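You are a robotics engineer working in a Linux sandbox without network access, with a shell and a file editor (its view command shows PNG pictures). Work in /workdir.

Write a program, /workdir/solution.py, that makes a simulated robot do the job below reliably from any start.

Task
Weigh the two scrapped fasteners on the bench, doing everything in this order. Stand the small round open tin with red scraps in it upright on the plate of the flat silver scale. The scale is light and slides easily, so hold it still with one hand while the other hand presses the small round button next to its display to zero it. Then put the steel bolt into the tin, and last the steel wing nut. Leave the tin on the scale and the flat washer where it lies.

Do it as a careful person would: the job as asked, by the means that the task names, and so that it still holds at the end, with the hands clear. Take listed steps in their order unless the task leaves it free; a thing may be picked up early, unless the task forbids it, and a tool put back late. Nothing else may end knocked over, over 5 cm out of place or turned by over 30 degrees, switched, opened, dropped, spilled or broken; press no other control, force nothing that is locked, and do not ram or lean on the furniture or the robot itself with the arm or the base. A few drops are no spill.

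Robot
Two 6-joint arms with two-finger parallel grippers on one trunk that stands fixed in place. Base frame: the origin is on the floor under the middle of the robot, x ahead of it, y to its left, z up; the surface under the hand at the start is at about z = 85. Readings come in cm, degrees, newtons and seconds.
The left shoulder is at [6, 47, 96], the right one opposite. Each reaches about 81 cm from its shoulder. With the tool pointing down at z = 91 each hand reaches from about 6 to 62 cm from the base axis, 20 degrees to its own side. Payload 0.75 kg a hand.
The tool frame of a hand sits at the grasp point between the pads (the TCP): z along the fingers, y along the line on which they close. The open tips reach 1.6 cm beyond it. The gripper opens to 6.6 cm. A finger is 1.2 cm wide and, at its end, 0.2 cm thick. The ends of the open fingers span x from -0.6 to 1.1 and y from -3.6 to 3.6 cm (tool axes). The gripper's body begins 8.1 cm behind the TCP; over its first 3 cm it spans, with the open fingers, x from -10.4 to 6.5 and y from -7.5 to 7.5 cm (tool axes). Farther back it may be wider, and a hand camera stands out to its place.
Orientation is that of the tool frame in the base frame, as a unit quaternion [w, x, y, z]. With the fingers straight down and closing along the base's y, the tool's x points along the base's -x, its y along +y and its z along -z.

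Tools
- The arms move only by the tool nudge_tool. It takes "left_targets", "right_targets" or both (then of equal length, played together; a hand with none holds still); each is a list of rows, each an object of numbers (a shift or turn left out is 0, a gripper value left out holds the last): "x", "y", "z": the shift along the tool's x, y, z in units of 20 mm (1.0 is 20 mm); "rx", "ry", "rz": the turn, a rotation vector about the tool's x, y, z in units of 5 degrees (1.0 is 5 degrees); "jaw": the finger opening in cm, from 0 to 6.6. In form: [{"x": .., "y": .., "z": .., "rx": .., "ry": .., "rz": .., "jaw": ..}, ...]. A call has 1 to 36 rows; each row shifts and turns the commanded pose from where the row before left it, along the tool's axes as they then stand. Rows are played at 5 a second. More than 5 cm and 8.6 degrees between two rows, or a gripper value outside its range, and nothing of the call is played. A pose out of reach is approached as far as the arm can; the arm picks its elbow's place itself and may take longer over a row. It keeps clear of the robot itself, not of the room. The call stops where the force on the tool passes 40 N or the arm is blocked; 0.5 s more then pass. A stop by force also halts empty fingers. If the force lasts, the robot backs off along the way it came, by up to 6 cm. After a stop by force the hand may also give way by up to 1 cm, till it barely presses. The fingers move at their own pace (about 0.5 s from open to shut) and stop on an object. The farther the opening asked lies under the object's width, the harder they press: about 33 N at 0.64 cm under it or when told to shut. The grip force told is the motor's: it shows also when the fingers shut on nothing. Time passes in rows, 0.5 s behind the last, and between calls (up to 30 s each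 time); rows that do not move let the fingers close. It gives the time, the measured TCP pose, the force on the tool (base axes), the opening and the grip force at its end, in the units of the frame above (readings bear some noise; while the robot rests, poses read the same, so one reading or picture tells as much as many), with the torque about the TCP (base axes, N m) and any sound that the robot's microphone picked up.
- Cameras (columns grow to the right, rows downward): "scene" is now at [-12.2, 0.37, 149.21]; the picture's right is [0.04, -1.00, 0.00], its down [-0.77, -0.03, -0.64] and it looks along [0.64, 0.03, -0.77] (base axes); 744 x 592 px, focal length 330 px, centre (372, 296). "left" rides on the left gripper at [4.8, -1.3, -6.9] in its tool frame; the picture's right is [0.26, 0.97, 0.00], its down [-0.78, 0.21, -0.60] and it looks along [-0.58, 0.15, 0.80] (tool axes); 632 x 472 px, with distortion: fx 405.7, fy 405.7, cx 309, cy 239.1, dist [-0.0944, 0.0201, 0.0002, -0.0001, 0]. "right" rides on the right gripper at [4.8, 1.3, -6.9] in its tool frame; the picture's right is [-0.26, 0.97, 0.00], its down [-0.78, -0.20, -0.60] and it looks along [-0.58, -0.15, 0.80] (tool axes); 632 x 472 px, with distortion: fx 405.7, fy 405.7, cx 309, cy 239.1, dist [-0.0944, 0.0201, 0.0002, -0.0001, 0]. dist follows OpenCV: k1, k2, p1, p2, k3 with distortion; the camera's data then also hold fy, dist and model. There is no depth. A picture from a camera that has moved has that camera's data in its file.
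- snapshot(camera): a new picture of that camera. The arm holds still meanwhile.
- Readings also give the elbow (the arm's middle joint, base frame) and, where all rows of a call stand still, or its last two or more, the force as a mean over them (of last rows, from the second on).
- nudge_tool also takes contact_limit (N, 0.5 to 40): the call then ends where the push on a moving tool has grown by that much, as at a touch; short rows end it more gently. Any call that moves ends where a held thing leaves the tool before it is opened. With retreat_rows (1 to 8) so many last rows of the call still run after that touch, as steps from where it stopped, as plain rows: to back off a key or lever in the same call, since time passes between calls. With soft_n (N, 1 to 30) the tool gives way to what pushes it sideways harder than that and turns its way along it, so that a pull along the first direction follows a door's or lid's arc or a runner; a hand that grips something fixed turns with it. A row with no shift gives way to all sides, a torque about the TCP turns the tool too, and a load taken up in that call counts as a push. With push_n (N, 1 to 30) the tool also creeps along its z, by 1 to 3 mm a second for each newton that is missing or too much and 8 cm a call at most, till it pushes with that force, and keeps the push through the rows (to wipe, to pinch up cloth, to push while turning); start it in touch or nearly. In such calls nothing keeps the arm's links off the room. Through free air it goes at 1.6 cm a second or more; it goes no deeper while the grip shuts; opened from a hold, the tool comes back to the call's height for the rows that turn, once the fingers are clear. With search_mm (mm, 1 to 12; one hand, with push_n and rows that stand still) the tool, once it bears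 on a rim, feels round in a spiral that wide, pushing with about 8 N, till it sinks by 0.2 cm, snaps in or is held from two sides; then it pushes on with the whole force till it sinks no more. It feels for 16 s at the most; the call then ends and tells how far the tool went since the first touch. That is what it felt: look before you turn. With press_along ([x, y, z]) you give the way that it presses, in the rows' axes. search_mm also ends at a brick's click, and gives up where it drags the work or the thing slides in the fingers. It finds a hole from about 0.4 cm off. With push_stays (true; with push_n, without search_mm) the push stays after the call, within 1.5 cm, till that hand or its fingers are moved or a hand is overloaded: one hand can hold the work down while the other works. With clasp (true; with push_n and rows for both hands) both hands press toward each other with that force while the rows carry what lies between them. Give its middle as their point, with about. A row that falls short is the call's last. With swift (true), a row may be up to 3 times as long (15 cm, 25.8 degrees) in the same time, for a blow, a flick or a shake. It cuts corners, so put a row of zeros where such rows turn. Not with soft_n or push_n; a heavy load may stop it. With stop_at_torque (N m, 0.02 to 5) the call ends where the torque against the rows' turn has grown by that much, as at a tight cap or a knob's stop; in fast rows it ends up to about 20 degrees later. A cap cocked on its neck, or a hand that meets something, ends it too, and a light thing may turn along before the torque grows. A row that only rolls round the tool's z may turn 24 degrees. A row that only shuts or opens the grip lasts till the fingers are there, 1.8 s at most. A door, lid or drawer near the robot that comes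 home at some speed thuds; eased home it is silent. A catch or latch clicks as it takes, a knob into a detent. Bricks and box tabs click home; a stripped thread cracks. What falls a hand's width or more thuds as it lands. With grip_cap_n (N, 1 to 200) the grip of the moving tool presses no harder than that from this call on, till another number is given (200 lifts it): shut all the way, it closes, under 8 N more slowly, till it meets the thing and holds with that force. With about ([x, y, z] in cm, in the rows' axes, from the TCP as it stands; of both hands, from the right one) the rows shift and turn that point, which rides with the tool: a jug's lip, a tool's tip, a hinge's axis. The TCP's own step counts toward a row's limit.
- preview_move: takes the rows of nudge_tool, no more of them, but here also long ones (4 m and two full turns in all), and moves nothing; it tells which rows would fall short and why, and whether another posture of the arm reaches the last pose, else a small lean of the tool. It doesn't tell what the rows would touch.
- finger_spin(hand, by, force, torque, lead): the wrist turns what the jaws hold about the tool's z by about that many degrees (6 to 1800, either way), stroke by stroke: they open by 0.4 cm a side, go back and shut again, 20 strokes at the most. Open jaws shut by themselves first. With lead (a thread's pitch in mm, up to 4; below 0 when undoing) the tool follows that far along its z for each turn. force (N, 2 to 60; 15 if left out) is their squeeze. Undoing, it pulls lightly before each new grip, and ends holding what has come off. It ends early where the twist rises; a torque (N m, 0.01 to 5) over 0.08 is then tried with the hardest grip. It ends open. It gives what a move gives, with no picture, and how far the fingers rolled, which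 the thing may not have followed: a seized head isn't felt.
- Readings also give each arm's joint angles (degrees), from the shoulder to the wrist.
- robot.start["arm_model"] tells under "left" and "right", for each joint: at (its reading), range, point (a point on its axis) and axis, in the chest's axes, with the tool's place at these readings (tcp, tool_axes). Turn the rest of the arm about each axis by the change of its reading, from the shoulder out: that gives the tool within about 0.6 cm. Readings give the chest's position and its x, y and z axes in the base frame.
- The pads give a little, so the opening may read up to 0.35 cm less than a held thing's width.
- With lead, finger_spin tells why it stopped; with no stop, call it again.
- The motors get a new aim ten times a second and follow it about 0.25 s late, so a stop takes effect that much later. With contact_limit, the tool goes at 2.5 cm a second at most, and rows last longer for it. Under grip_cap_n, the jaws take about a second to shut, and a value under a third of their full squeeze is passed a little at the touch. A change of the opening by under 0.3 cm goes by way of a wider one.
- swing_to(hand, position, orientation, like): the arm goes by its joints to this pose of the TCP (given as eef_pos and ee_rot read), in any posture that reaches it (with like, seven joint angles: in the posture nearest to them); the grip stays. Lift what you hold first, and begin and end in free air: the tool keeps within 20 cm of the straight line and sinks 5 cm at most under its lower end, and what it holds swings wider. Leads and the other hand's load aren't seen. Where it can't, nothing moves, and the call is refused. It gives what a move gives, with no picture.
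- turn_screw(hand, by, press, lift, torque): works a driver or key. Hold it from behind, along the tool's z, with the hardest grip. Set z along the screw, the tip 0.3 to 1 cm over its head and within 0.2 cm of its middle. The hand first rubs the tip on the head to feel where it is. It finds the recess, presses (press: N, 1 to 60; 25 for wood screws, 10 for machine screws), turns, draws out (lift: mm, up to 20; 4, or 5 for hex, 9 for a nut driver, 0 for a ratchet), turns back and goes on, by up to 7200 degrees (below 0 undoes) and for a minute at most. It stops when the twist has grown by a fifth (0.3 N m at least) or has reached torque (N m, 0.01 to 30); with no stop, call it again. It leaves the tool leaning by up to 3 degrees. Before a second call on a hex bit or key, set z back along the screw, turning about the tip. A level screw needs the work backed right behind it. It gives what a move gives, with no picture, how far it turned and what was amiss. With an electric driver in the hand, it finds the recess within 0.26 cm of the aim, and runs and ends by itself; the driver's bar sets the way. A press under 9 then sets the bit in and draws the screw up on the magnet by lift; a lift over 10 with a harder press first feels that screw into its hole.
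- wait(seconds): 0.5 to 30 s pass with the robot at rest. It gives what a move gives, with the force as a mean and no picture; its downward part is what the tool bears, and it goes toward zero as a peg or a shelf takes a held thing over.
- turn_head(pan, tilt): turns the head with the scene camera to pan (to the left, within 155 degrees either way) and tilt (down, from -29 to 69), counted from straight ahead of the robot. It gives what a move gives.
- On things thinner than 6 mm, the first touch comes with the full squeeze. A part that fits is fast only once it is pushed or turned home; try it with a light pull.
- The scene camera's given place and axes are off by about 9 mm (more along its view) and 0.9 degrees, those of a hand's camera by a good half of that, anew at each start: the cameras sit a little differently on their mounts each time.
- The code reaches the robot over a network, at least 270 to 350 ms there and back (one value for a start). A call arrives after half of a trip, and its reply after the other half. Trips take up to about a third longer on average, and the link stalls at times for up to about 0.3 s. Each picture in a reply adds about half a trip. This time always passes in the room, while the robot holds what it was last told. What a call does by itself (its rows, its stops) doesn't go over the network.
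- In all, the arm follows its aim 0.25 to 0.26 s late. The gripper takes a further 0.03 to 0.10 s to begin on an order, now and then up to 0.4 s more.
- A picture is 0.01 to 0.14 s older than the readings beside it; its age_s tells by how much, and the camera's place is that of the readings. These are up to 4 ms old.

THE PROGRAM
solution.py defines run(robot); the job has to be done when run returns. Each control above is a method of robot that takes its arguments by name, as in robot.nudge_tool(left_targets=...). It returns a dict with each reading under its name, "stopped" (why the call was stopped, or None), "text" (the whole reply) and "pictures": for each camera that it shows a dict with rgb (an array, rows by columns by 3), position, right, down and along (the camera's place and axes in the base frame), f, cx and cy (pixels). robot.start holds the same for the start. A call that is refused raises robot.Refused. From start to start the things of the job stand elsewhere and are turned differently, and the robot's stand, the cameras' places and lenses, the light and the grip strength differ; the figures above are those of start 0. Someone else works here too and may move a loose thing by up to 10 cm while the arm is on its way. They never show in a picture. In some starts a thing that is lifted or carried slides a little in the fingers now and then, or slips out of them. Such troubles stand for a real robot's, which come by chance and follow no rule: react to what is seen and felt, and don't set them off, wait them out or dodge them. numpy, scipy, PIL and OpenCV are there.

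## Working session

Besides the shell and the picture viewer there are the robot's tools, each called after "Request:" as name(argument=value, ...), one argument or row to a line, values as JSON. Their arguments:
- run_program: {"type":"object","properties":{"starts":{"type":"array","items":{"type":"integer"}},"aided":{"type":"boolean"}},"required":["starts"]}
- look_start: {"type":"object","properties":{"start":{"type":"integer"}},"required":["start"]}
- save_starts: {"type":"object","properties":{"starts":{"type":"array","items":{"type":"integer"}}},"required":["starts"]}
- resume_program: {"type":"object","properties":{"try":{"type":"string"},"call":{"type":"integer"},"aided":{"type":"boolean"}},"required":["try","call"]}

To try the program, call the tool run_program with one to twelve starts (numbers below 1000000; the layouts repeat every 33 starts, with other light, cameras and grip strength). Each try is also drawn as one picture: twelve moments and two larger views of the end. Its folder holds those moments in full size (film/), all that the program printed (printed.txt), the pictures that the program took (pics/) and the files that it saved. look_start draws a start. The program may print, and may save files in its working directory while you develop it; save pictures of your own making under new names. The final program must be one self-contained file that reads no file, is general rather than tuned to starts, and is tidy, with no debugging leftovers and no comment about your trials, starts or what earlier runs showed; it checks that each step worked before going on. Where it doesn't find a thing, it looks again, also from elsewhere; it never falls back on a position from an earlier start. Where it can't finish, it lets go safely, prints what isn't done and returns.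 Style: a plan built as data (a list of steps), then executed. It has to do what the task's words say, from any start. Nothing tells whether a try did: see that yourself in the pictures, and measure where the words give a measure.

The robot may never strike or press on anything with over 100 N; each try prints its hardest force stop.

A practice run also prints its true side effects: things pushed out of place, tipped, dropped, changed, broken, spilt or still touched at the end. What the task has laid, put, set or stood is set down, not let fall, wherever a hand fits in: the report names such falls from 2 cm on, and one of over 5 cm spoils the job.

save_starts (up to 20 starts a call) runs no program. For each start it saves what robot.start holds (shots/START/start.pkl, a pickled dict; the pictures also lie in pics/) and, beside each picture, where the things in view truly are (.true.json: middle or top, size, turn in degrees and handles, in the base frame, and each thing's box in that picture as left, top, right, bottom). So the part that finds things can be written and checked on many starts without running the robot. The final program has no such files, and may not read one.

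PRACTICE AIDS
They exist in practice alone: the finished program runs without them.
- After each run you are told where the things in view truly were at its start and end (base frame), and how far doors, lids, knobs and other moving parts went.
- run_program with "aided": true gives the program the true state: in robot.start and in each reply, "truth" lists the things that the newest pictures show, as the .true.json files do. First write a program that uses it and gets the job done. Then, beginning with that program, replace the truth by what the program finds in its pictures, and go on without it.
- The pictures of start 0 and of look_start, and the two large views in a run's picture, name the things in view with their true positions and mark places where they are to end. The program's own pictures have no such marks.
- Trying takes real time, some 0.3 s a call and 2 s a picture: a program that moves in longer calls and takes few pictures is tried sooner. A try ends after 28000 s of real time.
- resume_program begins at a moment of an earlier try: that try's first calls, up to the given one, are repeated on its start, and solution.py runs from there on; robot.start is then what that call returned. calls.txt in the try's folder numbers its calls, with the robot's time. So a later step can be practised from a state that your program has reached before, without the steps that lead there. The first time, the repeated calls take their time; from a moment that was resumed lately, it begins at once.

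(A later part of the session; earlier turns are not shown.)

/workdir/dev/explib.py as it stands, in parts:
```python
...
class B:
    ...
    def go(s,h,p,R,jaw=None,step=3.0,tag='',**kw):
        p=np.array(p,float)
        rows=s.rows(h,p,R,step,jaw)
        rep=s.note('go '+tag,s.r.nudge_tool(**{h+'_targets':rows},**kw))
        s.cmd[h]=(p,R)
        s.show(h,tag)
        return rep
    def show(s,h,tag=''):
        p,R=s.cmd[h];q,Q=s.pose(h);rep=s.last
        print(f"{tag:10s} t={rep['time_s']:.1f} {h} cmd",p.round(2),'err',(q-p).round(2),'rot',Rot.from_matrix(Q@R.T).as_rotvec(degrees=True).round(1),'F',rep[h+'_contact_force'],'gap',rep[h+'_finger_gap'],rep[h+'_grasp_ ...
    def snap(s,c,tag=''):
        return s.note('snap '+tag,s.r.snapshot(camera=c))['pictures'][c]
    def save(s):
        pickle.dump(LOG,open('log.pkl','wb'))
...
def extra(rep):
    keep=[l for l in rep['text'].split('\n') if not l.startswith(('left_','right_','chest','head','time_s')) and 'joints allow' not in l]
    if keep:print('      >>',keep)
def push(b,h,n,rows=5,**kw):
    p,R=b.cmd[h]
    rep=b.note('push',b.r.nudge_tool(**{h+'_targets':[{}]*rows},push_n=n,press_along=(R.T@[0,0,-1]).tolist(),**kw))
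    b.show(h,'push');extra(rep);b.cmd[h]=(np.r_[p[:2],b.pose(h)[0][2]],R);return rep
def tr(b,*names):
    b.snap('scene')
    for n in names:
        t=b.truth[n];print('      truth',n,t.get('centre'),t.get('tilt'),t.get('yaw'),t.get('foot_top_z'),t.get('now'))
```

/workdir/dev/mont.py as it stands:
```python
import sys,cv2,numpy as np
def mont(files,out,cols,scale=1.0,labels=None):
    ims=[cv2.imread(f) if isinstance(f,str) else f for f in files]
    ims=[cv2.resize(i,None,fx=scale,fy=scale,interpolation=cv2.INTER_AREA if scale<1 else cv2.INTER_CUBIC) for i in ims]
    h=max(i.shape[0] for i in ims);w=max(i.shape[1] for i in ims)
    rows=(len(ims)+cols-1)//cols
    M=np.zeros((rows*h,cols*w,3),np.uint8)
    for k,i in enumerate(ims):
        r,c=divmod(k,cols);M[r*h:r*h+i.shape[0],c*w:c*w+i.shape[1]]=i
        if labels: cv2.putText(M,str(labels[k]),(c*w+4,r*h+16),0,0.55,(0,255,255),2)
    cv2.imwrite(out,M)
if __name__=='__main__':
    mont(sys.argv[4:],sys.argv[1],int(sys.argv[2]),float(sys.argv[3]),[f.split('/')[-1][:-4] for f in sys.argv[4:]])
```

```bash
cd /workdir; cat dev/fing.py; echo ------; cat dev/scl.py; echo ------; cat dev/explib.py; echo -----; cat dev/joff.py; echo -----; cat dev/lay.py; echo ----; cat solution.py | tail -120
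```

```text
import sys;sys.path.insert(0,'/workdir/dev')
from geo import *
from scipy.ndimage import map_coordinates,gaussian_filter
from scipy.optimize import least_squares
import itertools
def mount(p,last,c):
    R=q2R(last[c+'_ee_rot']);t=np.array(last[c+'_eef_pos'])
    return R.T@camR(p),R.T@(p['position']-t)
def model(m):
    zt,xa,xb,s3,s1x,s1y,th,s3y=m
    P=[];Tn=[];I=[]
    for sg in(-1,1):
        y=3.295*sg
        for s in np.linspace(.3,3,14):
            P.append([xb-s3*s,y+sg*s3y*s,zt-s]);Tn.append([-s3,sg*s3y,-1]);I.append([1,0,0])
            P.append([xa+s1x*s,y+sg*(th+s1y*s),zt-s]);Tn.append([s1x,sg*s1y,-1]);I.append([-1,0,0])
        for u in np.linspace(.15,.85,8):
            P.append([xb+(xa-xb)*u,y,zt]);Tn.append([1,0,0]);I.append([0,0,-1])
    return np.array(P),np.array(Tn,float),np.array(I,float)
def pr(p,X,R,c):
    Y=(X-c)@R;x=Y[...,0]/Y[...,2];y=Y[...,1]/Y[...,2];r=x*x+y*y;d=D(p);k=1+d[0]*r+d[1]*r*r
    return np.stack([p['f']*x*k+p['cx'],p['f']*y*k+p['cy']],-1)
def normals(p,P,Tn,I,R,c):
    u=pr(p,P,R,c);t=pr(p,P+.01*Tn,R,c)-u;n=np.c_[-t[:,1],t[:,0]];n/=np.linalg.norm(n,axis=1)[:,None]
    s=np.sign(((pr(p,P+.01*I,R,c)-u)*n).sum(1));return u,-n*s[:,None]
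def samp(g,u): return map_coordinates(g,[u[...,1],u[...,0]],order=1,mode='nearest')
def coarse(p,R,c,m):
    g=np.log(gaussian_filter(p['rgb'].astype(float).mean(2),1.5)+15)
    P,Tn,I=model(m);u,n=normals(p,P,Tn,I,R,c)
    a=np.arange(-1.3,1.31,.1);G=np.array(list(itertools.product(a,a,a)))
    U=pr(p,P[None],R,(c+G)[:,None])
    s=np.clip(samp(g,U+4*n)-samp(g,U-4*n),-.5,1).mean(1)
    return G[s.argmax()],s.max()
def edges(p,R,c,m,r=6):
    g=gaussian_filter(p['rgb'].astype(float).mean(2),.8)
    P,Tn,I=model(m);u,n=normals(p,P,Tn,I,R,c);o=np.arange(-r,r+.01,.25)
    pf=samp(g,u[:,None]+o[None,:,None]*n[:,None]);d=pf[:,4:]-pf[:,:-4];k=d.argmax(1)
    return u+o[k+2][:,None]*n,n,d.max(1)>10
if __name__=='__main__':
    m=np.array([1.6,.67,-.33,.19,.316,.3,.15,0.03]);data=[]
    for i in range(33):
        s=pickle.load(open(f'shots/{i}/start.pkl','rb'))
        for c in('left','right'):
            p=s['pictures'][c];R,t=mount(p,s,c);d,sc=coarse(p,R,t,m)
            if i<3:print(i,c,t.round(2),Rot.from_matrix(R).as_rotvec(degrees=True).round(1),p['cx'],p['cy'],p['dist'],d.round(1),round(sc,2))
            if sc>.6:data.append([p,R,t,np.r_[d,0,0,0],c])
    print(len(data),np.std([d[2] for d in data if d[4]=='left'],0))
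    def pose(d,x):return Rot.from_rotvec(x[3:],degrees=True).as_matrix()@d[1],d[2]+x[:3]
    from scipy.sparse import lil_matrix
    for it in range(4):
        E=[edges(d[0],*pose(d,d[3]),m,8 if it<2 else 3) for d in data]
        def res(x):
            P=model(x[:8])[0];o=[]
            for k,d in enumerate(data):
                y=x[8+6*k:14+6*k];e,n,ok=E[k]
                o.append(np.r_[((pr(d[0],P,*pose(d,y))-e)*n).sum(1)*ok,y[:3]/.4,y[3:]/.35])
            return np.concatenate(o)
        x0=np.r_[m,np.concatenate([d[3] for d in data])];N=78
        sp=lil_matrix((N*len(data),len(x0)));sp[:,:8]=1
        for k in range(len(data)):sp[N*k:N*k+N,8+6*k:14+6*k]=1
        r=least_squares(res,x0,jac_sparsity=sp,loss='soft_l1',x_scale='jac',max_nfev=60);m=r.x[:8]
        for k,d in enumerate(data):d[3]=r.x[8+6*k:14+6*k]
        Y=r.x[8:].reshape(-1,6)
        print(m.round(3),np.sqrt(np.mean(r.fun**2)).round(3),Y.mean(0).round(2),Y.std(0).round(2),abs(Y).max(0).round(2))

    F=r.fun.reshape(len(data),-1);np.set_printoptions(linewidth=200,precision=2,suppress=True)
    for nm,sl in(('E3a',slice(0,28,2)),('E1a',slice(1,28,2)),('E2a',slice(28,36)),('E3b',slice(36,64,2)),('E1b',slice(37,64,2)),('E2b',slice(64,72))):
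        print(nm,np.median(F[[d[4]=='right' for d in data]][:,sl],0))
    d=data[1];im=cv2.resize(np.clip((d[0]['rgb']/255.)**0.45*300,0,255).astype(np.uint8),None,fx=6,fy=6)
    U=pr(d[0],model(m)[0],*pose(d,d[3]))
    for u in U:cv2.circle(im,tuple(((u+.5)*6).astype(int)),2,(0,0,255),-1)
    C=[((U[k]+.5)*6).astype(int) for k in(32,68)]
    cv2.imwrite('dev/a.png',np.hstack([im[c[1]-200:c[1]+400,c[0]-400:c[0]+400] for c in C]))
------
import sys;sys.path.insert(0,'/workdir/dev')
from fing import *
np.set_printoptions(linewidth=200,precision=2,suppress=True)
FM=np.array([1.6,.705,-.275,.357,.205,.424,.213,.098])
def calib(p,last,c):
    R,t=mount(p,last,c);d,sc=coarse(p,R,t,FM);x=np.r_[d,0,0,0]
    pose=lambda x:(Rot.from_rotvec(x[3:],degrees=True).as_matrix()@R,t+x[:3]);P=model(FM)[0]
    for r in(6,3):
        e,n,ok=edges(p,*pose(x),FM,r)
        x=least_squares(lambda y:np.r_[((pr(p,P,*pose(y))-e)*n).sum(1)*ok,y[:3]/.6,y[3:]/.3],x,loss='soft_l1').x
    return (R,t),pose(x),x
def rrect(cx,cy,a,b,r,n):
    P=[];N=[]
    for s in(-1,1):
        for u in np.linspace(-1,1,n)*.95:
            P.append([cx+s*a,cy+u*(b-r)]);N.append([s,0]);P.append([cx+u*(a-r),cy+s*b]);N.append([0,s])
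    if r>0.5:
      for ang in np.radians([25,45,65]):
        for sx in(-1,1):
            for sy in(-1,1):
                nn=np.array([sx*np.cos(ang),sy*np.sin(ang)]);P.append(np.array([cx+sx*(a-r),cy+sy*(b-r)])+r*nn);N.append(nn)
    return np.array(P),np.array(N,float)
def smodel(m):
    r,dx,dy,da,db,br,dz=m
    P1,N1=rrect(0,0,11,8.5,r,16);P2,N2=rrect(dx,dy,da,db,.15,8);a=np.arange(20)*np.pi/10;N3=np.c_[np.cos(a),np.sin(a)];P3=N3*br+[-8.6,-5.5]
    P=np.r_[np.c_[P1,np.full(len(P1),dz)],np.c_[P2,np.zeros(len(P2))],np.c_[P3,np.full(20,.2)]];N=np.r_[N1,N2,N3]
    return P,np.c_[N,np.zeros(len(N))],np.r_[np.zeros(len(P1)),np.ones(len(P2)),np.full(20,2)].astype(int)
def spose(x): return Rot.from_rotvec([x[3],x[4],0],degrees=True).as_matrix()@Rot.from_euler('z',x[5],degrees=True).as_matrix(),x[:3]
def sedges(d,x,m,r):
    P,N,kind=smodel(m);R,t=spose(x);p=d['p']
    u,n=normals(p,P@R.T+t,np.cross([0,0,1],N)@R.T,-N@R.T,d['R'],d['c']);o=np.arange(-r,r+.01,.5)
    U=u[:,None]+o[None,:,None]*n[:,None]
    pf=np.where((kind==2)[:,None],samp(d['L'],U)*.08,samp(d['C'],U)*np.where(kind==0,-1,1)[:,None]);g=pf[:,6:]-pf[:,:-6];k=g.argmax(1)
    e=u+o[k+3][:,None]*n
    ok=(g.max(1)>.012)&(samp(d['F'],e)<.5)&(e>3).all(1)&(e<[628,468]).all(1)
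    return e,n,ok
if __name__=='__main__':
  data=[];m=np.array([2.08,-8.6,0,1.22,3,.91,-.1])
  for run in sys.argv[1:]:
    S=snaps(run);cal={}
    for tag,c,p,last,tr in S:
        if c!='scene' and (tag=='start' or (tag in('snap jaw','snap bolt') and last[c+'_finger_gap']>6.5)): cal[c]=calib(p,last,c);print(run,tag,c,cal[c][2])
    T={t['name']:t for s in S for t in s[4] or []};sc=T['check scale'];bt=np.array(T['check scale tare button']['centre'])
    for tag,c,p,last,tr in S:
        if not(tag.startswith('snap scale') or tag=='snap btn'):continue
        (R0,t0),(R1,t1),_=cal[c];Rt=camR(p)@R0.T;tt=p['position']-Rt@t0
        d=dict(run=run,p=p,R=Rt@R1,c=tt+Rt@t1,tt=tt,Rt=Rt,tag=c+' '+tag[5:],C=chroma(p['rgb'],1.2),L=np.log(gaussian_filter(p['rgb'].mean(2),1)+10),q=last[c+'_joint angles'])
        d['F']=cv2.dilate(cv2.morphologyEx((p['rgb'].mean(2)<45).astype(np.uint8),cv2.MORPH_OPEN,np.ones((3,3))),np.ones((9,9))).astype(float)
        d['F'][:110]=0
        d['true']=x=np.r_[sc['centre'][:2],86.8,0,0,sc['yaw']+90]
        P,N,kind=smodel(m);best=None
        for dx in np.arange(-3,3.1,.3):
          for dy in np.arange(-3,3.1,.3):
            for da in(-4,0,4):
                y=x+[dx,dy,0,0,0,da];R,t=spose(y);A=pr(p,(P-.5*N)@R.T+t,d['R'],d['c']);B=pr(p,(P+.5*N)@R.T+t,d['R'],d['c'])
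                v=np.clip((samp(d['C'],A)-samp(d['C'],B))*np.where(kind==0,1,-1),-.03,.03)*(kind<2)*(samp(d['F'],A)+samp(d['F'],B)<.5)
                if best is None or v.sum()>best[0]:best=(v.sum(),y)
        x=best[1]
        for r in(20,14,8,5):
            e,n,ok=sedges(d,x,m,r)
            x=least_squares(lambda y:np.r_[((pr(p,P@spose(y)[0].T+y[:3],d['R'],d['c'])-e)*n).sum(1)*ok,(y[2]-86.8)/2,y[3:5]/5],x,loss='cauchy',f_scale=r/5).x
        d['x']=x;data.append(d)
  for it in range(3):
    E=[sedges(d,d['x'],m,5) for d in data]
    def res(z):
        P=smodel(z[:7])[0]
        return np.concatenate([((pr(d['p'],P@spose(z[7+6*k:13+6*k])[0].T+z[7+6*k:10+6*k],d['R'],d['c'])-E[k][0])*E[k][1]).sum(1)*E[k][2] for k,d in enumerate(data)])
    from scipy.sparse import lil_matrix
    N=len(E[0][0]);sp=lil_matrix((N*len(data),7+6*len(data)));sp[:,:7]=1
    for k in range(len(data)):sp[N*k:N*k+N,7+6*k:13+6*k]=1
    r=least_squares(res,np.r_[m,np.concatenate([d['x'] for d in data])],jac_sparsity=sp,loss='cauchy',x_scale='jac',max_nfev=40);m=r.x[:7]
    for k,d in enumerate(data):d['x']=r.x[7+6*k:13+6*k]
    print(m,np.median(abs(r.fun[r.fun!=0])))
  for k,d in enumerate(data):
    Rs,ts=spose(d['x']);Rt_,tt_=spose(d['true']);Q=Rt_@Rs.T
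    tip=d['tt']+d['Rt']@[0,0,0];true=Q@(tip-ts)+tt_;rv=Rot.from_matrix(Q).as_rotvec(degrees=True)
    print(f"{d['tag']:20s}",'dp',true-tip,'rot base',rv,'tool',d['Rt'].T@rv,'n',E[k][2].sum(),np.round(d['q']).astype(int)[[0,1,3,4,5,6]])
    d['err']=np.r_[true-tip,rv]
  pickle.dump([{k:d[k] for k in('tag','err','q','run','tt')} for d in data],open('dev/errs.pkl','wb'))
------
import numpy as np, pickle, time
from scipy.spatial.transform import Rotation as Rot
LOG=[]
def q2R(q): return Rot.from_quat([q[1],q[2],q[3],q[0]]).as_matrix()
DOWN=np.diag([-1.,1.,-1.])
def Rz(d): return Rot.from_euler('z',d,degrees=True).as_matrix()
def Ry(d): return Rot.from_euler('y',d,degrees=True).as_matrix()
def Rx(d): return Rot.from_euler('x',d,degrees=True).as_matrix()
class B:
    def __init__(s,robot):
        s.r=robot; s.last=robot.start; s.truth={}
        s.note('start',robot.start)
        s.cmd={h:s.pose(h) for h in('left','right')}
    def note(s,tag,rep):
        if 'left_eef_pos' in rep: s.last=rep
        for t in rep.get('truth',[]) or []:
            s.truth[t['name']]=t
        LOG.append((tag,dict(rep)))
        return rep
    def pose(s,h): return np.array(s.last[h+'_eef_pos'],float),q2R(s.last[h+'_ee_rot'])
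    def rows(s,h,p,R,step=3.0,jaw=None,n=None):
        p0,R0=s.cmd[h]
        rv=Rot.from_matrix(R0.T@R).as_rotvec(degrees=True)
        if n is None: n=int(max(1,np.ceil(np.linalg.norm(p-p0)/step),np.ceil(np.linalg.norm(rv)/8)))
        out=[];Rc=R0
        for i in range(n):
            d=Rc.T@(p-p0)/n/2
            r=dict(x=d[0],y=d[1],z=d[2],rx=rv[0]/n/5,ry=rv[1]/n/5,rz=rv[2]/n/5)
            r={k:float(v) for k,v in r.items()}
            if jaw is not None:r['jaw']=jaw
            out.append(r);Rc=Rc@Rot.from_rotvec(rv/n,degrees=True).as_matrix()
        return out
    def go(s,h,p,R,jaw=None,step=3.0,tag='',**kw):
        p=np.array(p,float)
        rows=s.rows(h,p,R,step,jaw)
        rep=s.note('go '+tag,s.r.nudge_tool(**{h+'_targets':rows},**kw))
        s.cmd[h]=(p,R)
        s.show(h,tag)
        return rep
    def show(s,h,tag=''):
        p,R=s.cmd[h];q,Q=s.pose(h);rep=s.last
        print(f"{tag:10s} t={rep['time_s']:.1f} {h} cmd",p.round(2),'err',(q-p).round(2),'rot',Rot.from_matrix(Q@R.T).as_rotvec(degrees=True).round(1),'F',rep[h+'_contact_force'],'gap',rep[h+'_finger_gap'],rep[h+'_grasp_force'],rep['stopped'],list(rep.get('pictures',{}) or {}))
    def snap(s,c,tag=''):
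        return s.note('snap '+tag,s.r.snapshot(camera=c))['pictures'][c]
    def save(s):
        pickle.dump(LOG,open('log.pkl','wb'))
SH={'left':np.array([6,47.,96]),'right':np.array([6,-47.,96])}
def orient(h,p,lean=0,spin=0):
    d=np.array(p[:2])-SH[h][:2];az=np.degrees(np.arctan2(d[1],d[0]))
    return Rz(az)@Ry(-lean)@DOWN@Rz(spin)
def extra(rep):
    keep=[l for l in rep['text'].split('\n') if not l.startswith(('left_','right_','chest','head','time_s')) and 'joints allow' not in l]
    if keep:print('      >>',keep)
def push(b,h,n,rows=5,**kw):
    p,R=b.cmd[h]
    rep=b.note('push',b.r.nudge_tool(**{h+'_targets':[{}]*rows},push_n=n,press_along=(R.T@[0,0,-1]).tolist(),**kw))
    b.show(h,'push');extra(rep);b.cmd[h]=(np.r_[p[:2],b.pose(h)[0][2]],R);return rep
def tr(b,*names):
    b.snap('scene')
    for n in names:
        t=b.truth[n];print('      truth',n,t.get('centre'),t.get('tilt'),t.get('yaw'),t.get('foot_top_z'),t.get('now'))
-----
import sys;sys.path.insert(0,'/workdir/dev')
from geo import *
np.set_printoptions(linewidth=200,precision=2,suppress=True)
Dd=pickle.load(open('dev/errs.pkl','rb'))
for run in sorted({d['run'] for d in Dd}):
  am=pickle.load(open(f'runs/{run}/log.pkl','rb'))[0][1]['arm_model']
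  for h in('right','left'):
    E=[d for d in Dd if d['run']==run and d['tag'].startswith(h)]
    W=np.tile([1/.1]*3+[1/.3]*3,len(E))
    for extra in(0,1):
        A=np.vstack([np.c_[jac(am[h],d['q']),np.r_[np.eye(3),np.zeros((3,3))]*extra] for d in E]);b=np.concatenate([d['err'] for d in E])
        x=np.linalg.lstsq(np.r_[A*W[:,None],np.eye(9)*.2],np.r_[b*W,np.zeros(9)],rcond=None)[0];r=(b-A@x).reshape(-1,6)
        print(run,h,x,'rms',np.sqrt((r**2).mean(0)),'max',abs(r).max(0))
-----
import json,pickle,numpy as np
def truth(i):
    T={}
    for c in ['scene','left','right']:
        for t in json.load(open(f'/workdir/shots/{i}/pics/000_{c}.true.json'))['things']:
            T.setdefault(t['name'],t)
    return T
if __name__=='__main__':
  S={'L':np.array([6,47.]),'R':np.array([6,-47.])}
  print('    tin L/R   pan L/R   hold L/R  btn L/R  bolt L/R  nut L/R ; nut-scale gap, tin-scale gap')
  for i in range(33):
    T=truth(i);sc=T['check scale'];c=np.array(sc['centre'][:2]);a=np.radians(sc['yaw']+90)
    f=np.array([np.cos(a),np.sin(a)]);l=np.array([-f[1],f[0]])
    P=[T['scrap tin']['centre'][:2],c+1.8*f,c-8.6*f+6*l,c-8.6*f-5.5*l,T['bolt']['centre'][:2],T.get('wing nut',{'centre':[np.nan]*2})['centre'][:2]]
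    def gap(p):
        d=np.array(p)-c; return np.hypot(max(abs(d@f)-11,0),max(abs(d@l)-8.5,0))
    print(f'{i:2d} ',' '.join('%4.0f/%-4.0f'%tuple(np.linalg.norm(np.array(p)-S[h]) for h in 'LR') for p in P),'%.1f %.1f %.1f'%(gap(P[5]),gap(P[4]),gap(P[0])-4.5), 'n-b %.1f'%np.linalg.norm(np.array(P[4])-P[5]),'tin-washer %.1f'%np.linalg.norm(np.array(P[0])-T['washer']['centre'][:2]))
----
import numpy as np, pickle, time
from scipy.spatial.transform import Rotation as Rot
LOG=[]
def q2R(q): return Rot.from_quat([q[1],q[2],q[3],q[0]]).as_matrix()
DOWN=np.diag([-1.,1.,-1.])
def Rz(d): return Rot.from_euler('z',d,degrees=True).as_matrix()
def Ry(d): return Rot.from_euler('y',d,degrees=True).as_matrix()
def Rx(d): return Rot.from_euler('x',d,degrees=True).as_matrix()
class B:
    def __init__(s,robot):
        s.r=robot; s.last=robot.start; s.truth={}
        s.note('start',robot.start)
        s.cmd={h:s.pose(h) for h in('left','right')}
    def note(s,tag,rep):
        if 'left_eef_pos' in rep: s.last=rep
        for t in rep.get('truth',[]) or []:
            s.truth[t['name']]=t
        LOG.append((tag,dict(rep)))
        return rep
    def pose(s,h): return np.array(s.last[h+'_eef_pos'],float),q2R(s.last[h+'_ee_rot'])
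    def rows(s,h,p,R,step=3.0,jaw=None,n=None):
        p0,R0=s.cmd[h]
        rv=Rot.from_matrix(R0.T@R).as_rotvec(degrees=True)
        if n is None: n=int(max(1,np.ceil(np.linalg.norm(p-p0)/step),np.ceil(np.linalg.norm(rv)/8)))
        out=[];Rc=R0
        for i in range(n):
            d=Rc.T@(p-p0)/n/2
            r=dict(x=d[0],y=d[1],z=d[2],rx=rv[0]/n/5,ry=rv[1]/n/5,rz=rv[2]/n/5)
            r={k:float(v) for k,v in r.items()}
            if jaw is not None:r['jaw']=jaw
            out.append(r);Rc=Rc@Rot.from_rotvec(rv/n,degrees=True).as_matrix()
        return out
    def go(s,h,p,R,jaw=None,step=3.0,tag='',**kw):
        p=np.array(p,float)
        rows=s.rows(h,p,R,step,jaw)
        rep=s.note('go '+tag,s.r.nudge_tool(**{h+'_targets':rows},**kw))
        s.cmd[h]=(p,R)
        s.show(h,tag)
        return rep
    def show(s,h,tag=''):
        p,R=s.cmd[h];q,Q=s.pose(h);rep=s.last
        print(f"{tag:10s} t={rep['time_s']:.1f} {h} cmd",p.round(2),'err',(q-p).round(2),'rot',Rot.from_matrix(Q@R.T).as_rotvec(degrees=True).round(1),'F',rep[h+'_contact_force'],'gap',rep[h+'_finger_gap'],rep[h+'_grasp_force'],rep['stopped'],list(rep.get('pictures',{}) or {}))
    def snap(s,c,tag=''):
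        return s.note('snap '+tag,s.r.snapshot(camera=c))['pictures'][c]
    def save(s):
        pickle.dump(LOG,open('log.pkl','wb'))
SH={'left':np.array([6,47.,96]),'right':np.array([6,-47.,96])}
def orient(h,p,lean=0,spin=0):
    d=np.array(p[:2])-SH[h][:2];az=np.degrees(np.arctan2(d[1],d[0]))
    return Rz(az)@Ry(-lean)@DOWN@Rz(spin)
def extra(rep):
    keep=[l for l in rep['text'].split('\n') if not l.startswith(('left_','right_','chest','head','time_s')) and 'joints allow' not in l]
    if keep:print('      >>',keep)
def push(b,h,n,rows=5,**kw):
    p,R=b.cmd[h]
    rep=b.note('push',b.r.nudge_tool(**{h+'_targets':[{}]*rows},push_n=n,press_along=(R.T@[0,0,-1]).tolist(),**kw))
    b.show(h,'push');extra(rep);b.cmd[h]=(np.r_[p[:2],b.pose(h)[0][2]],R);return rep
def tr(b,*names):
    b.snap('scene')
    for n in names:
        t=b.truth[n];print('      truth',n,t.get('centre'),t.get('tilt'),t.get('yaw'),t.get('foot_top_z'),t.get('now'))
def run(robot):
    b=B(robot)
    try:
        T=b.truth;A=np.array
        park={'left':[25,50,110],'right':[25,-50,110]}
        for h in park: b.go(h,park[h],DOWN,tag='park')
        b.note('head',robot.turn_head(pan=0,tilt=55));b.snap('scene')
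        tin=A(T['scrap tin']['centre']);pan=A(T['check scale pan']['top']);h='left'
        def wall(c):
            d=c-SH[h];d[2]=0;d/=np.linalg.norm(d);return c-4.35*d,orient(h,c,0,90)
        p,R=wall(tin)
        b.go(h,[p[0],p[1],101],R,tag='tin');b.snap(h,'tin')
        b.go(h,[p[0],p[1],96],R,jaw=4,tag='tin');b.snap(h,'tin')
        b.go(h,[p[0],p[1],90.5],R,tag='tin');b.snap(h,'tin')
        extra(b.go(h,[p[0],p[1],90.5],R,jaw=0,tag='shut'));b.snap(h,'tin');tr(b,'scrap tin')
        extra(b.go(h,[p[0],p[1],96],R,tag='lift',step=1));b.snap(h,'tin');tr(b,'scrap tin')
        p,R=wall(pan)
        extra(b.go(h,[p[0],p[1],95.5],R,tag='carry',step=2));b.snap(h,'tin');tr(b,'scrap tin')
        b.go(h,[p[0],p[1],93.5],R,tag='lower',step=1);tr(b,'scrap tin')
        push(b,h,2);tr(b,'scrap tin','check scale')
        extra(b.go(h,*b.cmd[h],jaw=3,tag='open'));tr(b,'scrap tin')
        b.go(h,[p[0],p[1],102],R,tag='up');b.snap(h,'tin');tr(b,'scrap tin')
        sc=A(T['check scale']['centre']);yaw=T['check scale']['yaw']+90;S=Rz(yaw)
        Rs={'left':S@Rx(-20)@DOWN,'right':S@Rx(20)@DOWN};pt={'left':sc+S@[-8.6,6,.9],'right':sc+S@[-8.6,-5.5,1.2]}
        tcp={k:pt[k]-Rs[k]@[.2,0,1.6] for k in pt}
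        b.go(h,tcp[h]+[0,0,12],Rs[h],tag='over');b.snap(h,'scale')
        b.go(h,tcp[h]+[0,0,3],Rs[h],jaw=0,tag='over');b.snap(h,'scale')
        g='right'
        extra(b.go(g,tcp[g]+[0,-4,10],Rs[g],tag='over'));b.snap(g,'scale')
        b.go(h,tcp[h]+[0,0,.5],Rs[h],tag='near')
        push(b,h,5,push_stays=True)
        extra(b.go(g,tcp[g]+[0,0,3],Rs[g],jaw=0,tag='over'));b.snap(g,'scale');b.show(h,'holder')
        extra(b.go(g,tcp[g]+[0,0,.5],Rs[g],tag='near'));b.snap(g,'scale')
        push(b,g,5);b.snap(g,'scale');b.show(h,'holder');tr(b,'check scale','check scale tare button')
        extra(b.go(g,tcp[g]+[0,0,4],Rs[g],tag='up'));b.snap(g,'scale');b.show(h,'holder')
        extra(b.go(h,tcp[h]+[0,0,12],Rs[h],tag='up'));b.snap(g,'scale')
        b.go(h,park[h],DOWN,jaw=6.6,tag='park')
        b.go(g,tcp[g]+[0,0,12],Rs[g],tag='up')
        h=g
        for name in('bolt','wing nut'):
            c=A(T[name]['centre']);a=(T[name]['yaw']-45+90)%180-90+45;R=Rz(a)@DOWN
            b.go(h,[c[0],c[1],100],R,jaw=6.6,tag=name)
            b.go(h,[c[0],c[1],91],R,tag=name);b.snap(h,name)
            b.go(h,[c[0],c[1],87.3],R,jaw=4,tag=name);b.snap(h,name)
            push(b,h,2);b.snap(h,name)
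            extra(b.go(h,*b.cmd[h],jaw=0,tag='shut'));b.snap(h,name)
            extra(b.go(h,[c[0],c[1],99],R,tag='lift',step=1.5));b.snap(h,name);tr(b,name)
            t=A(T['scrap tin']['centre']);R=orient(h,t,8)
            extra(b.go(h,[t[0],t[1],98],R,tag='carry',step=2));b.snap(h,name)
            extra(b.go(h,[t[0],t[1],92],R,tag='in',step=1));b.snap(h,name);tr(b,name,'scrap tin')
            push(b,h,1.5);b.snap(h,name);tr(b,name,'scrap tin')
            extra(b.go(h,*b.cmd[h],jaw=2,tag='open'));b.snap(h,name)
            b.go(h,[t[0],t[1],99],R,tag='out',step=1.5);b.snap(h,name);tr(b,name,'scrap tin')
            b.go(h,[t[0]-10,t[1]-8,102],R,jaw=6.6,tag='view');b.snap(h,name)
    finally:
        b.save()
```

View /workdir/start0/pics/000_scene.png

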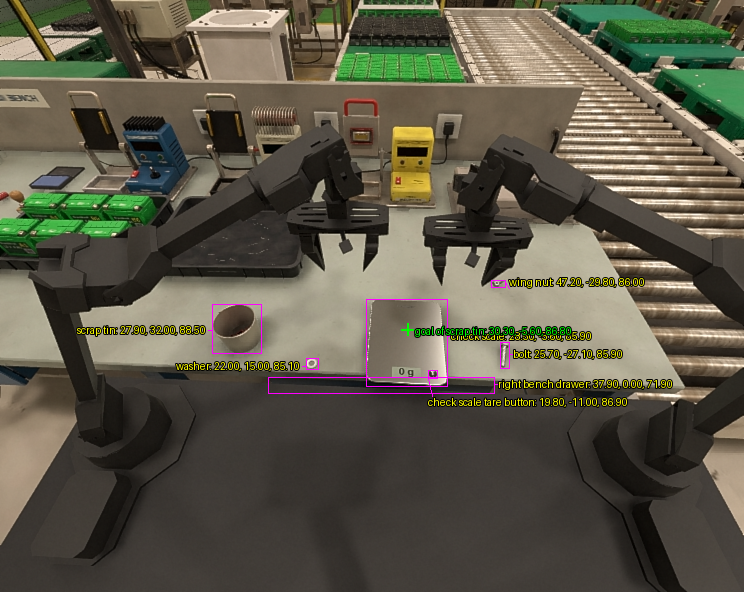

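```bash
cd /workdir; cut -c1-200 runs/005_start8/printed.txt | head -60; cat runs/005_start8/calls.txt | cut -c1-90 | sed -n 25,60p; ls runs/005_start8/pics
```

```text
park       t=3.5 left cmd [ 25.  50. 110.] err [ 0.06  0.07 -0.27] rot [-1.1  0.5  0. ] F [9.8, 1.9, 7.1] gap 6.59 0.2 None []
park       t=7.1 right cmd [ 25. -50. 110.] err [ 0.22 -0.03 -0.18] rot [0.8 0.3 0.2] F [8.6, -1.4, 5.7] gap 6.59 0.0 None []
tin        t=12.9 left cmd [ 25.23  33.59 101.  ] err [-0.13  0.14  0.49] rot [-1.1 -0.4  0.6] F [-0.5, -0.5, 6.6] gap 6.59 0.1 None []
tin        t=14.6 left cmd [25.23 33.59 96.  ] err [-0.02 -0.05  0.64] rot [-1.  -0.5  0.1] F [1.4, 0.7, 6.7] gap 3.99 0.0 None []
tin        t=16.3 left cmd [25.23 33.59 90.5 ] err [ 0.09 -0.12  0.68] rot [-1.  -0.5  0.1] F [1.3, -0.4, 6.3] gap 3.99 0.1 None []
shut       t=17.9 left cmd [25.23 33.59 90.5 ] err [ 0.07 -0.13  0.53] rot [-0.9 -0.5  0. ] F [-1.0, 1.6, 10.7] gap 0.23 23.5 None []
      truth scrap tin [28.7, 31.1, 88.5] 0 161.0 [85.0, 92.0] None
lift       t=20.8 left cmd [25.23 33.59 96.  ] err [-0.35  0.07 -0.66] rot [ 0.2  1.3 -0.1] F [1.4, -2.5, -9.8] gap 0.21 22.7 None []
      truth scrap tin [28.1, 31.4, 92.5] 5 160.0 [88.5, 96.5] None
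carry      t=25.3 left cmd [31.39  6.39 95.5 ] err [-0.    0.3   0.24] rot [-0.4 -0.1  0.4] F [-10.7, 16.2, -5.4] gap 0.21 23.3 None []
      truth scrap tin [33.6, 3.4, 93.1] 4 137.0 [89.3, 97.0] None
lower      t=27.5 left cmd [31.39  6.39 93.5 ] err [ 0.12 -0.01  0.75] rot [-0.9 -0.4  0.3] F [2.9, -1.2, 5.5] gap 0.21 22.6 None []
      truth scrap tin [33.7, 3.1, 91.6] 3 137.0 [87.8, 95.4] None
push       t=29.8 left cmd [31.39  6.39 93.5 ] err [ 0.1  -0.04  0.03] rot [-0.8 -0.4  0.1] F [1.9, -2.7, 5.4] gap 0.21 22.9 None []
      truth scrap tin [33.7, 3.1, 90.9] 3 137.0 [87.1, 94.7] None
      truth check scale [32.2, 1.8, 85.9] 0 -58.0 [85.0, 86.8] None
open       t=31.6 left cmd [31.39  6.39 93.53] err [ 0.1  -0.05 -0.07] rot [-0.8 -0.5  0.1] F [-0.1, -0.6, 4.0] gap 3.02 0.0 None []
      truth scrap tin [33.6, 3.2, 90.3] 0 137.0 [86.8, 93.8] None
up         t=33.4 left cmd [ 31.39   6.39 102.  ] err [-0.02 -0.05 -2.2 ] rot [1.4 0.9 0.1] F [-0.8, 1.6, -7.2] gap 3.02 0.0 None []
      truth scrap tin [33.6, 3.2, 90.3] 0 137.0 [86.8, 93.8] None
over       t=39.8 left cmd [ 21.61   2.9  100.3 ] err [ 0.09 -0.13 -1.51] rot [ 0.9 -0.  -0.1] F [5.9, -15.6, 1.4] gap 3.02 0.0 None []
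over       t=41.6 left cmd [21.61  2.9  91.3 ] err [ 0.04 -0.08  0.19] rot [-0.8 -0.4 -0. ] F [0.9, -1.2, 6.0] gap 0.0 17.4 None []
over       t=45.7 right cmd [ 28.28 -11.78  98.6 ] err [-0.11 -0.46  0.17] rot [-0.1 -0.1 -0.3] F [-8.8, -11.0, -2.5] gap 6.59 0.1 None []
near       t=47.1 left cmd [21.61  2.9  88.8 ] err [ 0.08 -0.08  0.15] rot [-0.9 -0.4  0.1] F [1.8, -2.1, 6.4] gap 0.0 17.2 None []
push       t=48.9 left cmd [21.61  2.9  88.8 ] err [ 0.16 -0.35 -0.78] rot [-1.5 -0.7 -0.1] F [0.7, -2.8, 13.4] gap 0.0 16.8 None []
over       t=50.3 right cmd [28.28 -7.78 91.6 ] err [ 0.04 -0.33  0.42] rot [ 0.  -0.1  0. ] F [-5.3, -8.6, 1.4] gap 0.0 16.3 None []
holder     t=50.3 left cmd [21.61  2.9  88.02] err [ 0.15 -0.35  0.  ] rot [-1.5 -0.7 -0.1] F [-0.2, 2.2, 9.4] gap 0.0 17.6 None []
near       t=51.8 right cmd [28.28 -7.78 89.1 ] err [0.28 0.1  0.86] rot [ 0.5 -0.5 -0.2] F [3.5, 2.4, 5.9] gap 0.0 16.7 None []
push       t=54.0 right cmd [28.28 -7.78 89.1 ] err [ 0.24  0.16 -0.68] rot [ 0.6 -0.5 -0.3] F [2.8, 1.4, 6.3] gap 0.0 16.4 None []
holder     t=54.0 left cmd [21.61  2.9  88.02] err [ 0.15 -0.35  0.  ] rot [-1.5 -0.7 -0.1] F [0.1, 1.2, 10.8] gap 0.0 17.5 None []
      truth check scale [32.2, 1.8, 85.9] 0 -58.0 [85.0, 86.8] None
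      truth check scale tare button [27.8, -7.4, 86.9] None None None -0.0
up         t=56.2 right cmd [28.28 -7.78 92.6 ] err [-0.13 -0.28 -2.25] rot [-1.3  1.2 -0. ] F [-0.5, -1.1, -9.2] gap 0.0 16.1 None []
holder     t=56.2 left cmd [21.61  2.9  88.02] err [ 0.15 -0.35  0.  ] rot [-1.5 -0.7 -0.1] F [0.0, 2.1, 10.2] gap 0.0 17.3 None []
up         t=58.5 left cmd [ 21.61   2.9  100.3 ] err [-0.14  0.25 -2.71] rot [ 1.7  0.3 -0. ] F [-0.5, -0.5, -8.3] gap 0.0 16.9 None []
park       t=63.4 left cmd [ 25.  50. 110.] err [-0.47  0.18 -1.56] rot [-1.1  0.1  0.2] F [-7.2, -1.6, -9.2] gap 6.55 0.1 None []
up         t=64.8 right cmd [ 28.28  -7.78 100.6 ] err [-0.   -0.07 -2.16] rot [-1.3  1.2 -0.1] F [-0.2, 0.5, -9.8] gap 0.0 16.7 None []
bolt       t=67.2 right cmd [ 29.9 -30.9 100. ] err [ 0.21  0.31 -1.06] rot [0.6 0.5 0. ] F [11.8, 8.7, 0.5] gap 6.59 0.0 None []
bolt       t=68.6 right cmd [ 29.9 -30.9  91. ] err [ 0.19  0.09 -0.08] rot [ 1.  -0.3 -0.2] F [2.2, 0.0, 7.1] gap 6.59 0.0 None []
bolt       t=70.2 right cmd [ 29.9 -30.9  87.3] err [ 0.23  0.18 -0.16] rot [ 0.9 -0.3 -0.2] F [3.3, -0.2, 6.4] gap 3.99 0.0 None []
push       t=72.5 right cmd [ 29.9 -30.9  87.3] err [ 0.2   0.15 -0.59] rot [ 0.9 -0.3 -0.2] F [2.6, 0.8, 7.3] gap 3.99 0.0 None []
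shut       t=74.1 right cmd [ 29.9  -30.9   86.71] err [ 0.19  0.11 -0.07] rot [ 0.8 -0.3 -0.1] F [-0.1, -1.6, 7.0] gap 0.84 23.7 None []
lift       t=77.2 right cmd [ 29.9 -30.9  99. ] err [-0.2  -0.1  -1.33] rot [-0.2  1.4  0.1] F [1.0, 1.2, -10.2] gap 0.84 22.9 None []
      truth bolt [29.4, -30.9, 97.0] 6 25.0 [95.9, 98.0] None
carry      t=82.5 right cmd [33.6  3.3 98. ] err [ 0.01 -0.24 -0.41] rot [-0.1  0.1 -0.6] F [-13.9, -26.6, -8.8] gap 0.84 22.3 None []
in         t=85.0 right cmd [33.6  3.3 92. ] err [ 0.08 -0.01 -0.02] rot [ 0.3 -0.1 -0.4] F [3.1, 5.5, 5.4] gap 0.84 23.2 None []
      truth bolt [33.7, 3.1, 91.2] 10 56.0 [89.9, 92.6] None
      truth scrap tin [33.6, 3.3, 90.3] 0 137.0 [86.8, 93.8] None
push       t=87.7 right cmd [33.6  3.3 92. ] err [ 0.1   0.04 -0.61] rot [ 0.3 -0.2 -0.4] F [2.7, 4.9, 6.6] gap 0.84 22.9 None []
      truth bolt [33.7, 3.1, 90.6] 10 56.0 [89.2, 91.9] None
      truth scrap tin [33.6, 3.3, 90.3] 0 137.0 [86.8, 93.8] None
open       t=89.8 right cmd [33.6   3.3  91.39] err [ 0.12  0.03 -0.14] rot [ 0.2 -0.3 -0.2] F [0.4, -0.1, 4.4] gap 1.95 0.0 None []
out        t=92.2 right cmd [33.6  3.3 99. ] err [ 0.08 -0.05 -0.42] rot [ 0.  -0.1 -0.3] F [-14.6, -28.9, -10.2] gap 1.95 0.0 None []
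      truth bolt [35.2, 2.6, 88.5] 170 60.0 [87.2, 89.9] None
      truth scrap tin [33.7, 3.2, 90.3] 0 137.0 [86.8, 93.8] None
view       t=94.9 right cmd [ 23.6  -4.7 102. ] err [ 0.33  0.2  -1.64] rot [-1.6  0.5 -0.2] F [8.4, 18.6, 4.3] gap 6.59 0.1 None []
wing nut   t=98.3 right cmd [ 49.8 -21.5 100. ] err [-0.37  0.12 -0.51] rot [ 0.5  0.2 -0.3] F [-20.3, -12.5, -7.8] gap 6.59 0.0 None []
wing nut   t=99.8 right cmd [ 49.8 -21.5  91. ] err [0.03 0.25 0.  ] rot [ 0.7 -0.1 -0.3] F [3.7, 3.0, 6.5] gap 6.59 0.1 None []
wing nut   t=101.4 right cmd [ 49.8 -21.5  87.3] err [0.1  0.3  0.04] rot [ 0.8 -0.3 -0.3] F [3.5, 1.8, 6.1] gap 3.99 0.1 None []
push       t=103.7 right cmd [ 49.8 -21.5  87.3] err [ 0.17  0.32 -0.58] rot [ 0.8 -0.3 -0.3] F [3.5, 2.5, 5.7] gap 3.99 0.1 None []
25 31.9 s snapshot
26 33.4 s nudge_tool
27 33.7 s snapshot
28 34.2 s snapshot
29 39.8 s nudge_tool
30 40.1 s snapshot
31 41.6 s nudge_tool
32 41.9 s snapshot
33 45.7 s nudge_tool
34 46.0 s snapshot
35 47.1 s nudge_tool
36 48.9 s nudge_tool
37 50.3 s nudge_tool
38 50.6 s snapshot
39 51.8 s nudge_tool
40 52.1 s snapshot
41 54.0 s nudge_tool
42 54.3 s snapshot
43 54.8 s snapshot
44 56.2 s nudge_tool
45 56.5 s snapshot
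46 58.5 s nudge_tool
47 58.8 s snapshot
48 63.4 s nudge_tool
49 64.8 s nudge_tool
50 67.2 s nudge_tool
51 68.6 s nudge_tool
52 68.9 s snapshot
53 70.2 s nudge_tool
54 70.5 s snapshot
55 72.5 s nudge_tool
56 72.8 s snapshot
57 74.1 s nudge_tool
58 74.4 s snapshot
59 77.2 s nudge_tool
60 77.5 s snapshot
000_left.json
000_left.png
000_right.json
000_right.png
000_scene.json
000_scene.png
005_scene.json
005_scene.png
007_left.json
007_left.png
010_left.json
010_left.png
012_left.json
012_left.png
014_left.json
014_left.png
015_scene.json
015_scene.png
017_left.json
017_left.png
018_scene.json
018_scene.png
020_left.json
020_left.png
021_scene.json
021_scene.png
023_scene.json
023_scene.png
025_scene.json
025_scene.png
027_scene.json
027_scene.png
029_left.json
029_left.png
030_scene.json
030_scene.png
033_left.json
033_left.png
035_left.json
035_left.png
038_right.json
038_right.png
042_right.json
042_right.png
045_right.json
045_right.png
047_right.json
047_right.png
048_scene.json
048_scene.png
050_right.json
050_right.png
052_right.json
052_right.png
059_right.json
059_right.png
061_right.json
061_right.png
063_right.json
063_right.png
066_right.json
066_right.png
068_right.json
068_right.png
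069_scene.json
069_scene.png
071_right.json
071_right.png
074_right.json
074_right.png
075_scene.json
075_scene.png
077_right.json
077_right.png
078_scene.json
078_scene.png
080_right.json
080_right.png
082_right.json
082_right.png
083_scene.json
083_scene.png
085_right.json
085_right.png
089_right.json
089_right.png
091_right.json
091_right.png
094_right.json
094_right.png
096_right.json
096_right.png
098_right.json
098_right.png
099_scene.json
099_scene.png
101_right.json
101_right.png
104_right.json
104_right.png
105_scene.json
105_scene.png
107_right.json
107_right.png
108_scene.json
108_scene.png
110_right.json
110_right.png
112_right.json
112_right.png
113_scene.json
113_scene.png
115_right.json
115_right.png
```

```bash
cd /workdir; cat dev/explib.py > solution.py; cat >> solution.py <<'EOF'
def run(robot):
    b=B(robot)
    try:
        g='right'
        for k,(n,rows) in enumerate([(4,3),(4,3),(4,3),(4,3),(4,6),(8,5)]):
            rep=push(b,g,n,rows); print({k:v for k,v in rep.items() if 'mean' in k or 'sound' in k.lower()})
            b.snap(g,'p');tr(b,'check scale','check scale tare button');b.show('left','holder')
        p,R=b.cmd[g]
        extra(b.go(g,p+[0,0,4],R,tag='up'));b.snap(g,'p')
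        extra(b.go(g,p+[0,0,10],R,tag='up'));b.snap(g,'p')
        p,R=b.cmd['left']
        extra(b.go('left',p+[0,0,10],R,tag='up'));b.snap(g,'p');b.snap('left','p');tr(b,'check scale','check scale tare button')
    finally:
        b.save()
EOF
```

```text
(no output)
```

Request:
resume_program(
  try="005_start8",
  call=41,
  aided=true,
)

```text
start 8: the program ran to its end; ended at 75 s after 26 calls; force stops 0; side effects: none; picture: runs/006_start8/film.png
truly, at the start (base frame, cm): scrap tin middle [28.8, 31.1, 88.5], turned 160.0 degrees; check scale pan top [33.7, 2.7, 86.8], turned -58.0 degrees; check scale middle [32.2, 1.8, 85.9], turned -58.0 degrees; check scale tare button middle [27.8, -7.4, 86.9], slid to -0.0 (shut 0.0, open 0.2); bolt middle [29.9, -30.9, 85.9], turned 30.0 degrees; wing nut middle [49.8, -21.5, 86.0], turned 50.0 degrees; washer middle [21.3, 20.0, 85.1], turned -90.0 degrees; used post cap middle [28.8, 31.1, 86.0], turned 160.0 degrees; used post cap middle [30.0, 32.8, 86.0], turned 160.0 degrees; right bench drawer middle [37.9, 5.0, 71.9], slid to 0.0 (shut 0.0, open 38.0)
truly, at the end (base frame, cm): scrap tin middle [33.6, 3.3, 90.3], turned 137.0 degrees; check scale middle [32.2, 1.8, 85.9], turned -58.0 degrees; check scale tare button middle [27.7, -7.4, 86.9], slid to -0.0 (shut 0.0, open 0.2); bolt middle [29.9, -30.9, 85.9], turned 30.0 degrees; washer middle [21.3, 20.0, 85.1], turned -90.0 degrees; right bench drawer middle [37.9, 5.0, 71.9], slid to 0.0 (shut 0.0, open 38.0)
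truly, parts that move: check scale tare button slides from 0 (shut) to 2 (open) mm: -0 at the start, -0 to 2 on the way, -0 at the end; right bench drawer slides from 0 (shut) to 380 (open) mm: 0 at the start, 0 to 0 on the way, 0 at the end
0.1, 1.7, 11.0] gap 0.0 17.4 None []
push       t=60.0 right cmd [28.53 -7.62 88.03] err [0.01 0.06 0.  ] rot [ 0.2 -0.  -0.1] F [1.5, -0.7, 10.6] gap 0.0 16.5 None []
{'left_mean force': [-0.23, 1.85, 10.57], 'right_mean force': [0.75, -1.73, 9.52]}
      truth check scale [32.2, 1.8, 85.9] 0 -58.0 [85.0, 86.8] None
      truth check scale tare button [27.8, -7.4, 86.7] None None None 0.2
holder     t=60.0 left cmd [21.75  2.58 88.02] err [0.01 0.   0.  ] rot [0. 0. 0.] F [-0.5, 2.9, 9.6] gap 0.0 17.4 None []
push       t=62.4 right cmd [28.53 -7.62 88.03] err [0.01 0.06 0.  ] rot [ 0.2 -0.  -0.1] F [1.5, -2.3, 10.4] gap 0.0 16.2 None []
{'left_mean force': [-0.19, 2.02, 10.76], 'right_mean force': [0.96, -1.54, 10.01]}
      truth check scale [32.2, 1.8, 85.9] 0 -58.0 [85.0, 86.8] None
      truth check scale tare button [27.8, -7.4, 86.7] None None None 0.2
holder     t=62.4 left cmd [21.75  2.58 88.02] err [0.01 0.   0.  ] rot [0. 0. 0.] F [0.0, 1.9, 9.9] gap 0.0 16.9 None []
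push       t=65.2 right cmd [28.53 -7.62 88.03] err [0.01 0.06 0.  ] rot [ 0.4  0.  -0.1] F [0.8, -2.0, 10.3] gap 0.0 16.1 None []
{'left_mean force': [-0.26, 2.02, 10.36], 'right_mean force': [0.52, -2.3, 9.33]}
      truth check scale [32.2, 1.8, 85.9] 0 -58.0 [85.0, 86.8] None
      truth check scale tare button [27.8, -7.4, 86.7] None None None 0.2
holder     t=65.2 left cmd [21.75  2.58 88.02] err [0.01 0.   0.  ] rot [0. 0. 0.] F [-0.4, 3.2, 9.9] gap 0.0 17.8 None []
push       t=68.0 right cmd [28.53 -7.62 88.03] err [ 0.02  0.07 -0.01] rot [ 0.4  0.  -0.1] F [2.6, -1.6, 13.7] gap 0.0 15.8 None []
{'left_mean force': [-0.22, 2.45, 10.65], 'right_mean force': [1.75, -1.33, 13.32]}
      truth check scale [32.2, 1.8, 85.9] 0 -58.0 [85.0, 86.8] None
      truth check scale tare button [27.8, -7.4, 86.7] None None None 0.2
holder     t=68.0 left cmd [21.75  2.58 88.02] err [ 0.01  0.   -0.01] rot [0. 0. 0.] F [-0.6, 2.1, 9.3] gap 0.0 17.7 None []
up         t=70.0 right cmd [28.53 -7.62 92.02] err [-0.31 -0.46 -2.63] rot [-1.9  1.6  0.2] F [-0.1, -1.1, -9.5] gap 0.0 16.6 None []
up         t=71.7 right cmd [28.53 -7.62 98.02] err [-0.15 -0.2  -2.72] rot [-1.9  1.6  0.2] F [0.2, 0.1, -9.1] gap 0.0 16.0 None []
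up         t=73.8 left cmd [21.75  2.58 98.02] err [-0.2   0.42 -2.72] rot [3.2 1.1 0.3] F [0.2, -0.2, -9.5] gap 0.0 16.9 None []
      truth check scale [32.2, 1.8, 85.9] 0 -58.0 [85.0, 86.8] None
      truth check scale tare button [27.7, -7.4, 86.9] None None None -0.0
```

```bash
cd /workdir; cut -c1-220 runs/006_start8/printed.txt | head -24; ls runs/006_start8/pics; python dev/mont.py dev/a.png 3 0.6 $(ls runs/006_start8/pics/*_right.png | sed -n '1p;3p;6p;7p;8p;9p') $(ls runs/006_start8/pics/*_left.png | tail -1)
```

```text
push       t=55.5 right cmd [28.53 -7.62 88.44] err [ 0.01  0.06 -0.4 ] rot [ 0.2 -0.1  0. ] F [4.1, 1.1, 11.1] gap 0.0 16.5 None []
      >> ['heard: click']
{'left_mean force': [-0.11, 2.02, 10.25], 'right_mean force': [2.51, 1.8, 8.79]}
      truth check scale [32.2, 1.8, 85.9] 0 -58.0 [85.0, 86.8] None
      truth check scale tare button [27.8, -7.4, 86.7] None None None 0.2
holder     t=55.5 left cmd [21.75  2.58 88.02] err [0.01 0.   0.  ] rot [0. 0. 0.] F [1.0, 1.8, 11.9] gap 0.0 17.6 None []
push       t=57.8 right cmd [28.53 -7.62 88.04] err [ 0.01  0.06 -0.01] rot [ 0.3 -0.   0. ] F [0.6, -1.9, 8.8] gap 0.0 16.7 None []
{'left_mean force': [-0.16, 1.43, 10.37], 'right_mean force': [2.03, -1.05, 10.64]}
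      truth check scale [32.2, 1.8, 85.9] 0 -58.0 [85.0, 86.8] None
      truth check scale tare button [27.8, -7.4, 86.7] None None None 0.2
holder     t=57.8 left cmd [21.75  2.58 88.02] err [0.01 0.   0.  ] rot [0. 0. 0.] F [0.1, 1.7, 11.0] gap 0.0 17.4 None []
push       t=60.0 right cmd [28.53 -7.62 88.03] err [0.01 0.06 0.  ] rot [ 0.2 -0.  -0.1] F [1.5, -0.7, 10.6] gap 0.0 16.5 None []
{'left_mean force': [-0.23, 1.85, 10.57], 'right_mean force': [0.75, -1.73, 9.52]}
      truth check scale [32.2, 1.8, 85.9] 0 -58.0 [85.0, 86.8] None
      truth check scale tare button [27.8, -7.4, 86.7] None None None 0.2
holder     t=60.0 left cmd [21.75  2.58 88.02] err [0.01 0.   0.  ] rot [0. 0. 0.] F [-0.5, 2.9, 9.6] gap 0.0 17.4 None []
push       t=62.4 right cmd [28.53 -7.62 88.03] err [0.01 0.06 0.  ] rot [ 0.2 -0.  -0.1] F [1.5, -2.3, 10.4] gap 0.0 16.2 None []
{'left_mean force': [-0.19, 2.02, 10.76], 'right_mean force': [0.96, -1.54, 10.01]}
      truth check scale [32.2, 1.8, 85.9] 0 -58.0 [85.0, 86.8] None
      truth check scale tare button [27.8, -7.4, 86.7] None None None 0.2
holder     t=62.4 left cmd [21.75  2.58 88.02] err [0.01 0.   0.  ] rot [0. 0. 0.] F [0.0, 1.9, 9.9] gap 0.0 16.9 None []
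push       t=65.2 right cmd [28.53 -7.62 88.03] err [0.01 0.06 0.  ] rot [ 0.4  0.  -0.1] F [0.8, -2.0, 10.3] gap 0.0 16.1 None []
{'left_mean force': [-0.26, 2.02, 10.36], 'right_mean force': [0.52, -2.3, 9.33]}
      truth check scale [32.2, 1.8, 85.9] 0 -58.0 [85.0, 86.8] None
052_right.json
052_right.png
053_scene.json
053_scene.png
055_right.json
055_right.png
056_scene.json
056_scene.png
058_right.json
058_right.png
059_scene.json
059_scene.png
061_right.json
061_right.png
062_scene.json
062_scene.png
064_right.json
064_right.png
065_scene.json
065_scene.png
067_right.json
067_right.png
068_scene.json
068_scene.png
070_right.json
070_right.png
072_right.json
072_right.png
075_right.json
075_right.png
076_left.json
076_left.png
077_scene.json
077_scene.png
```

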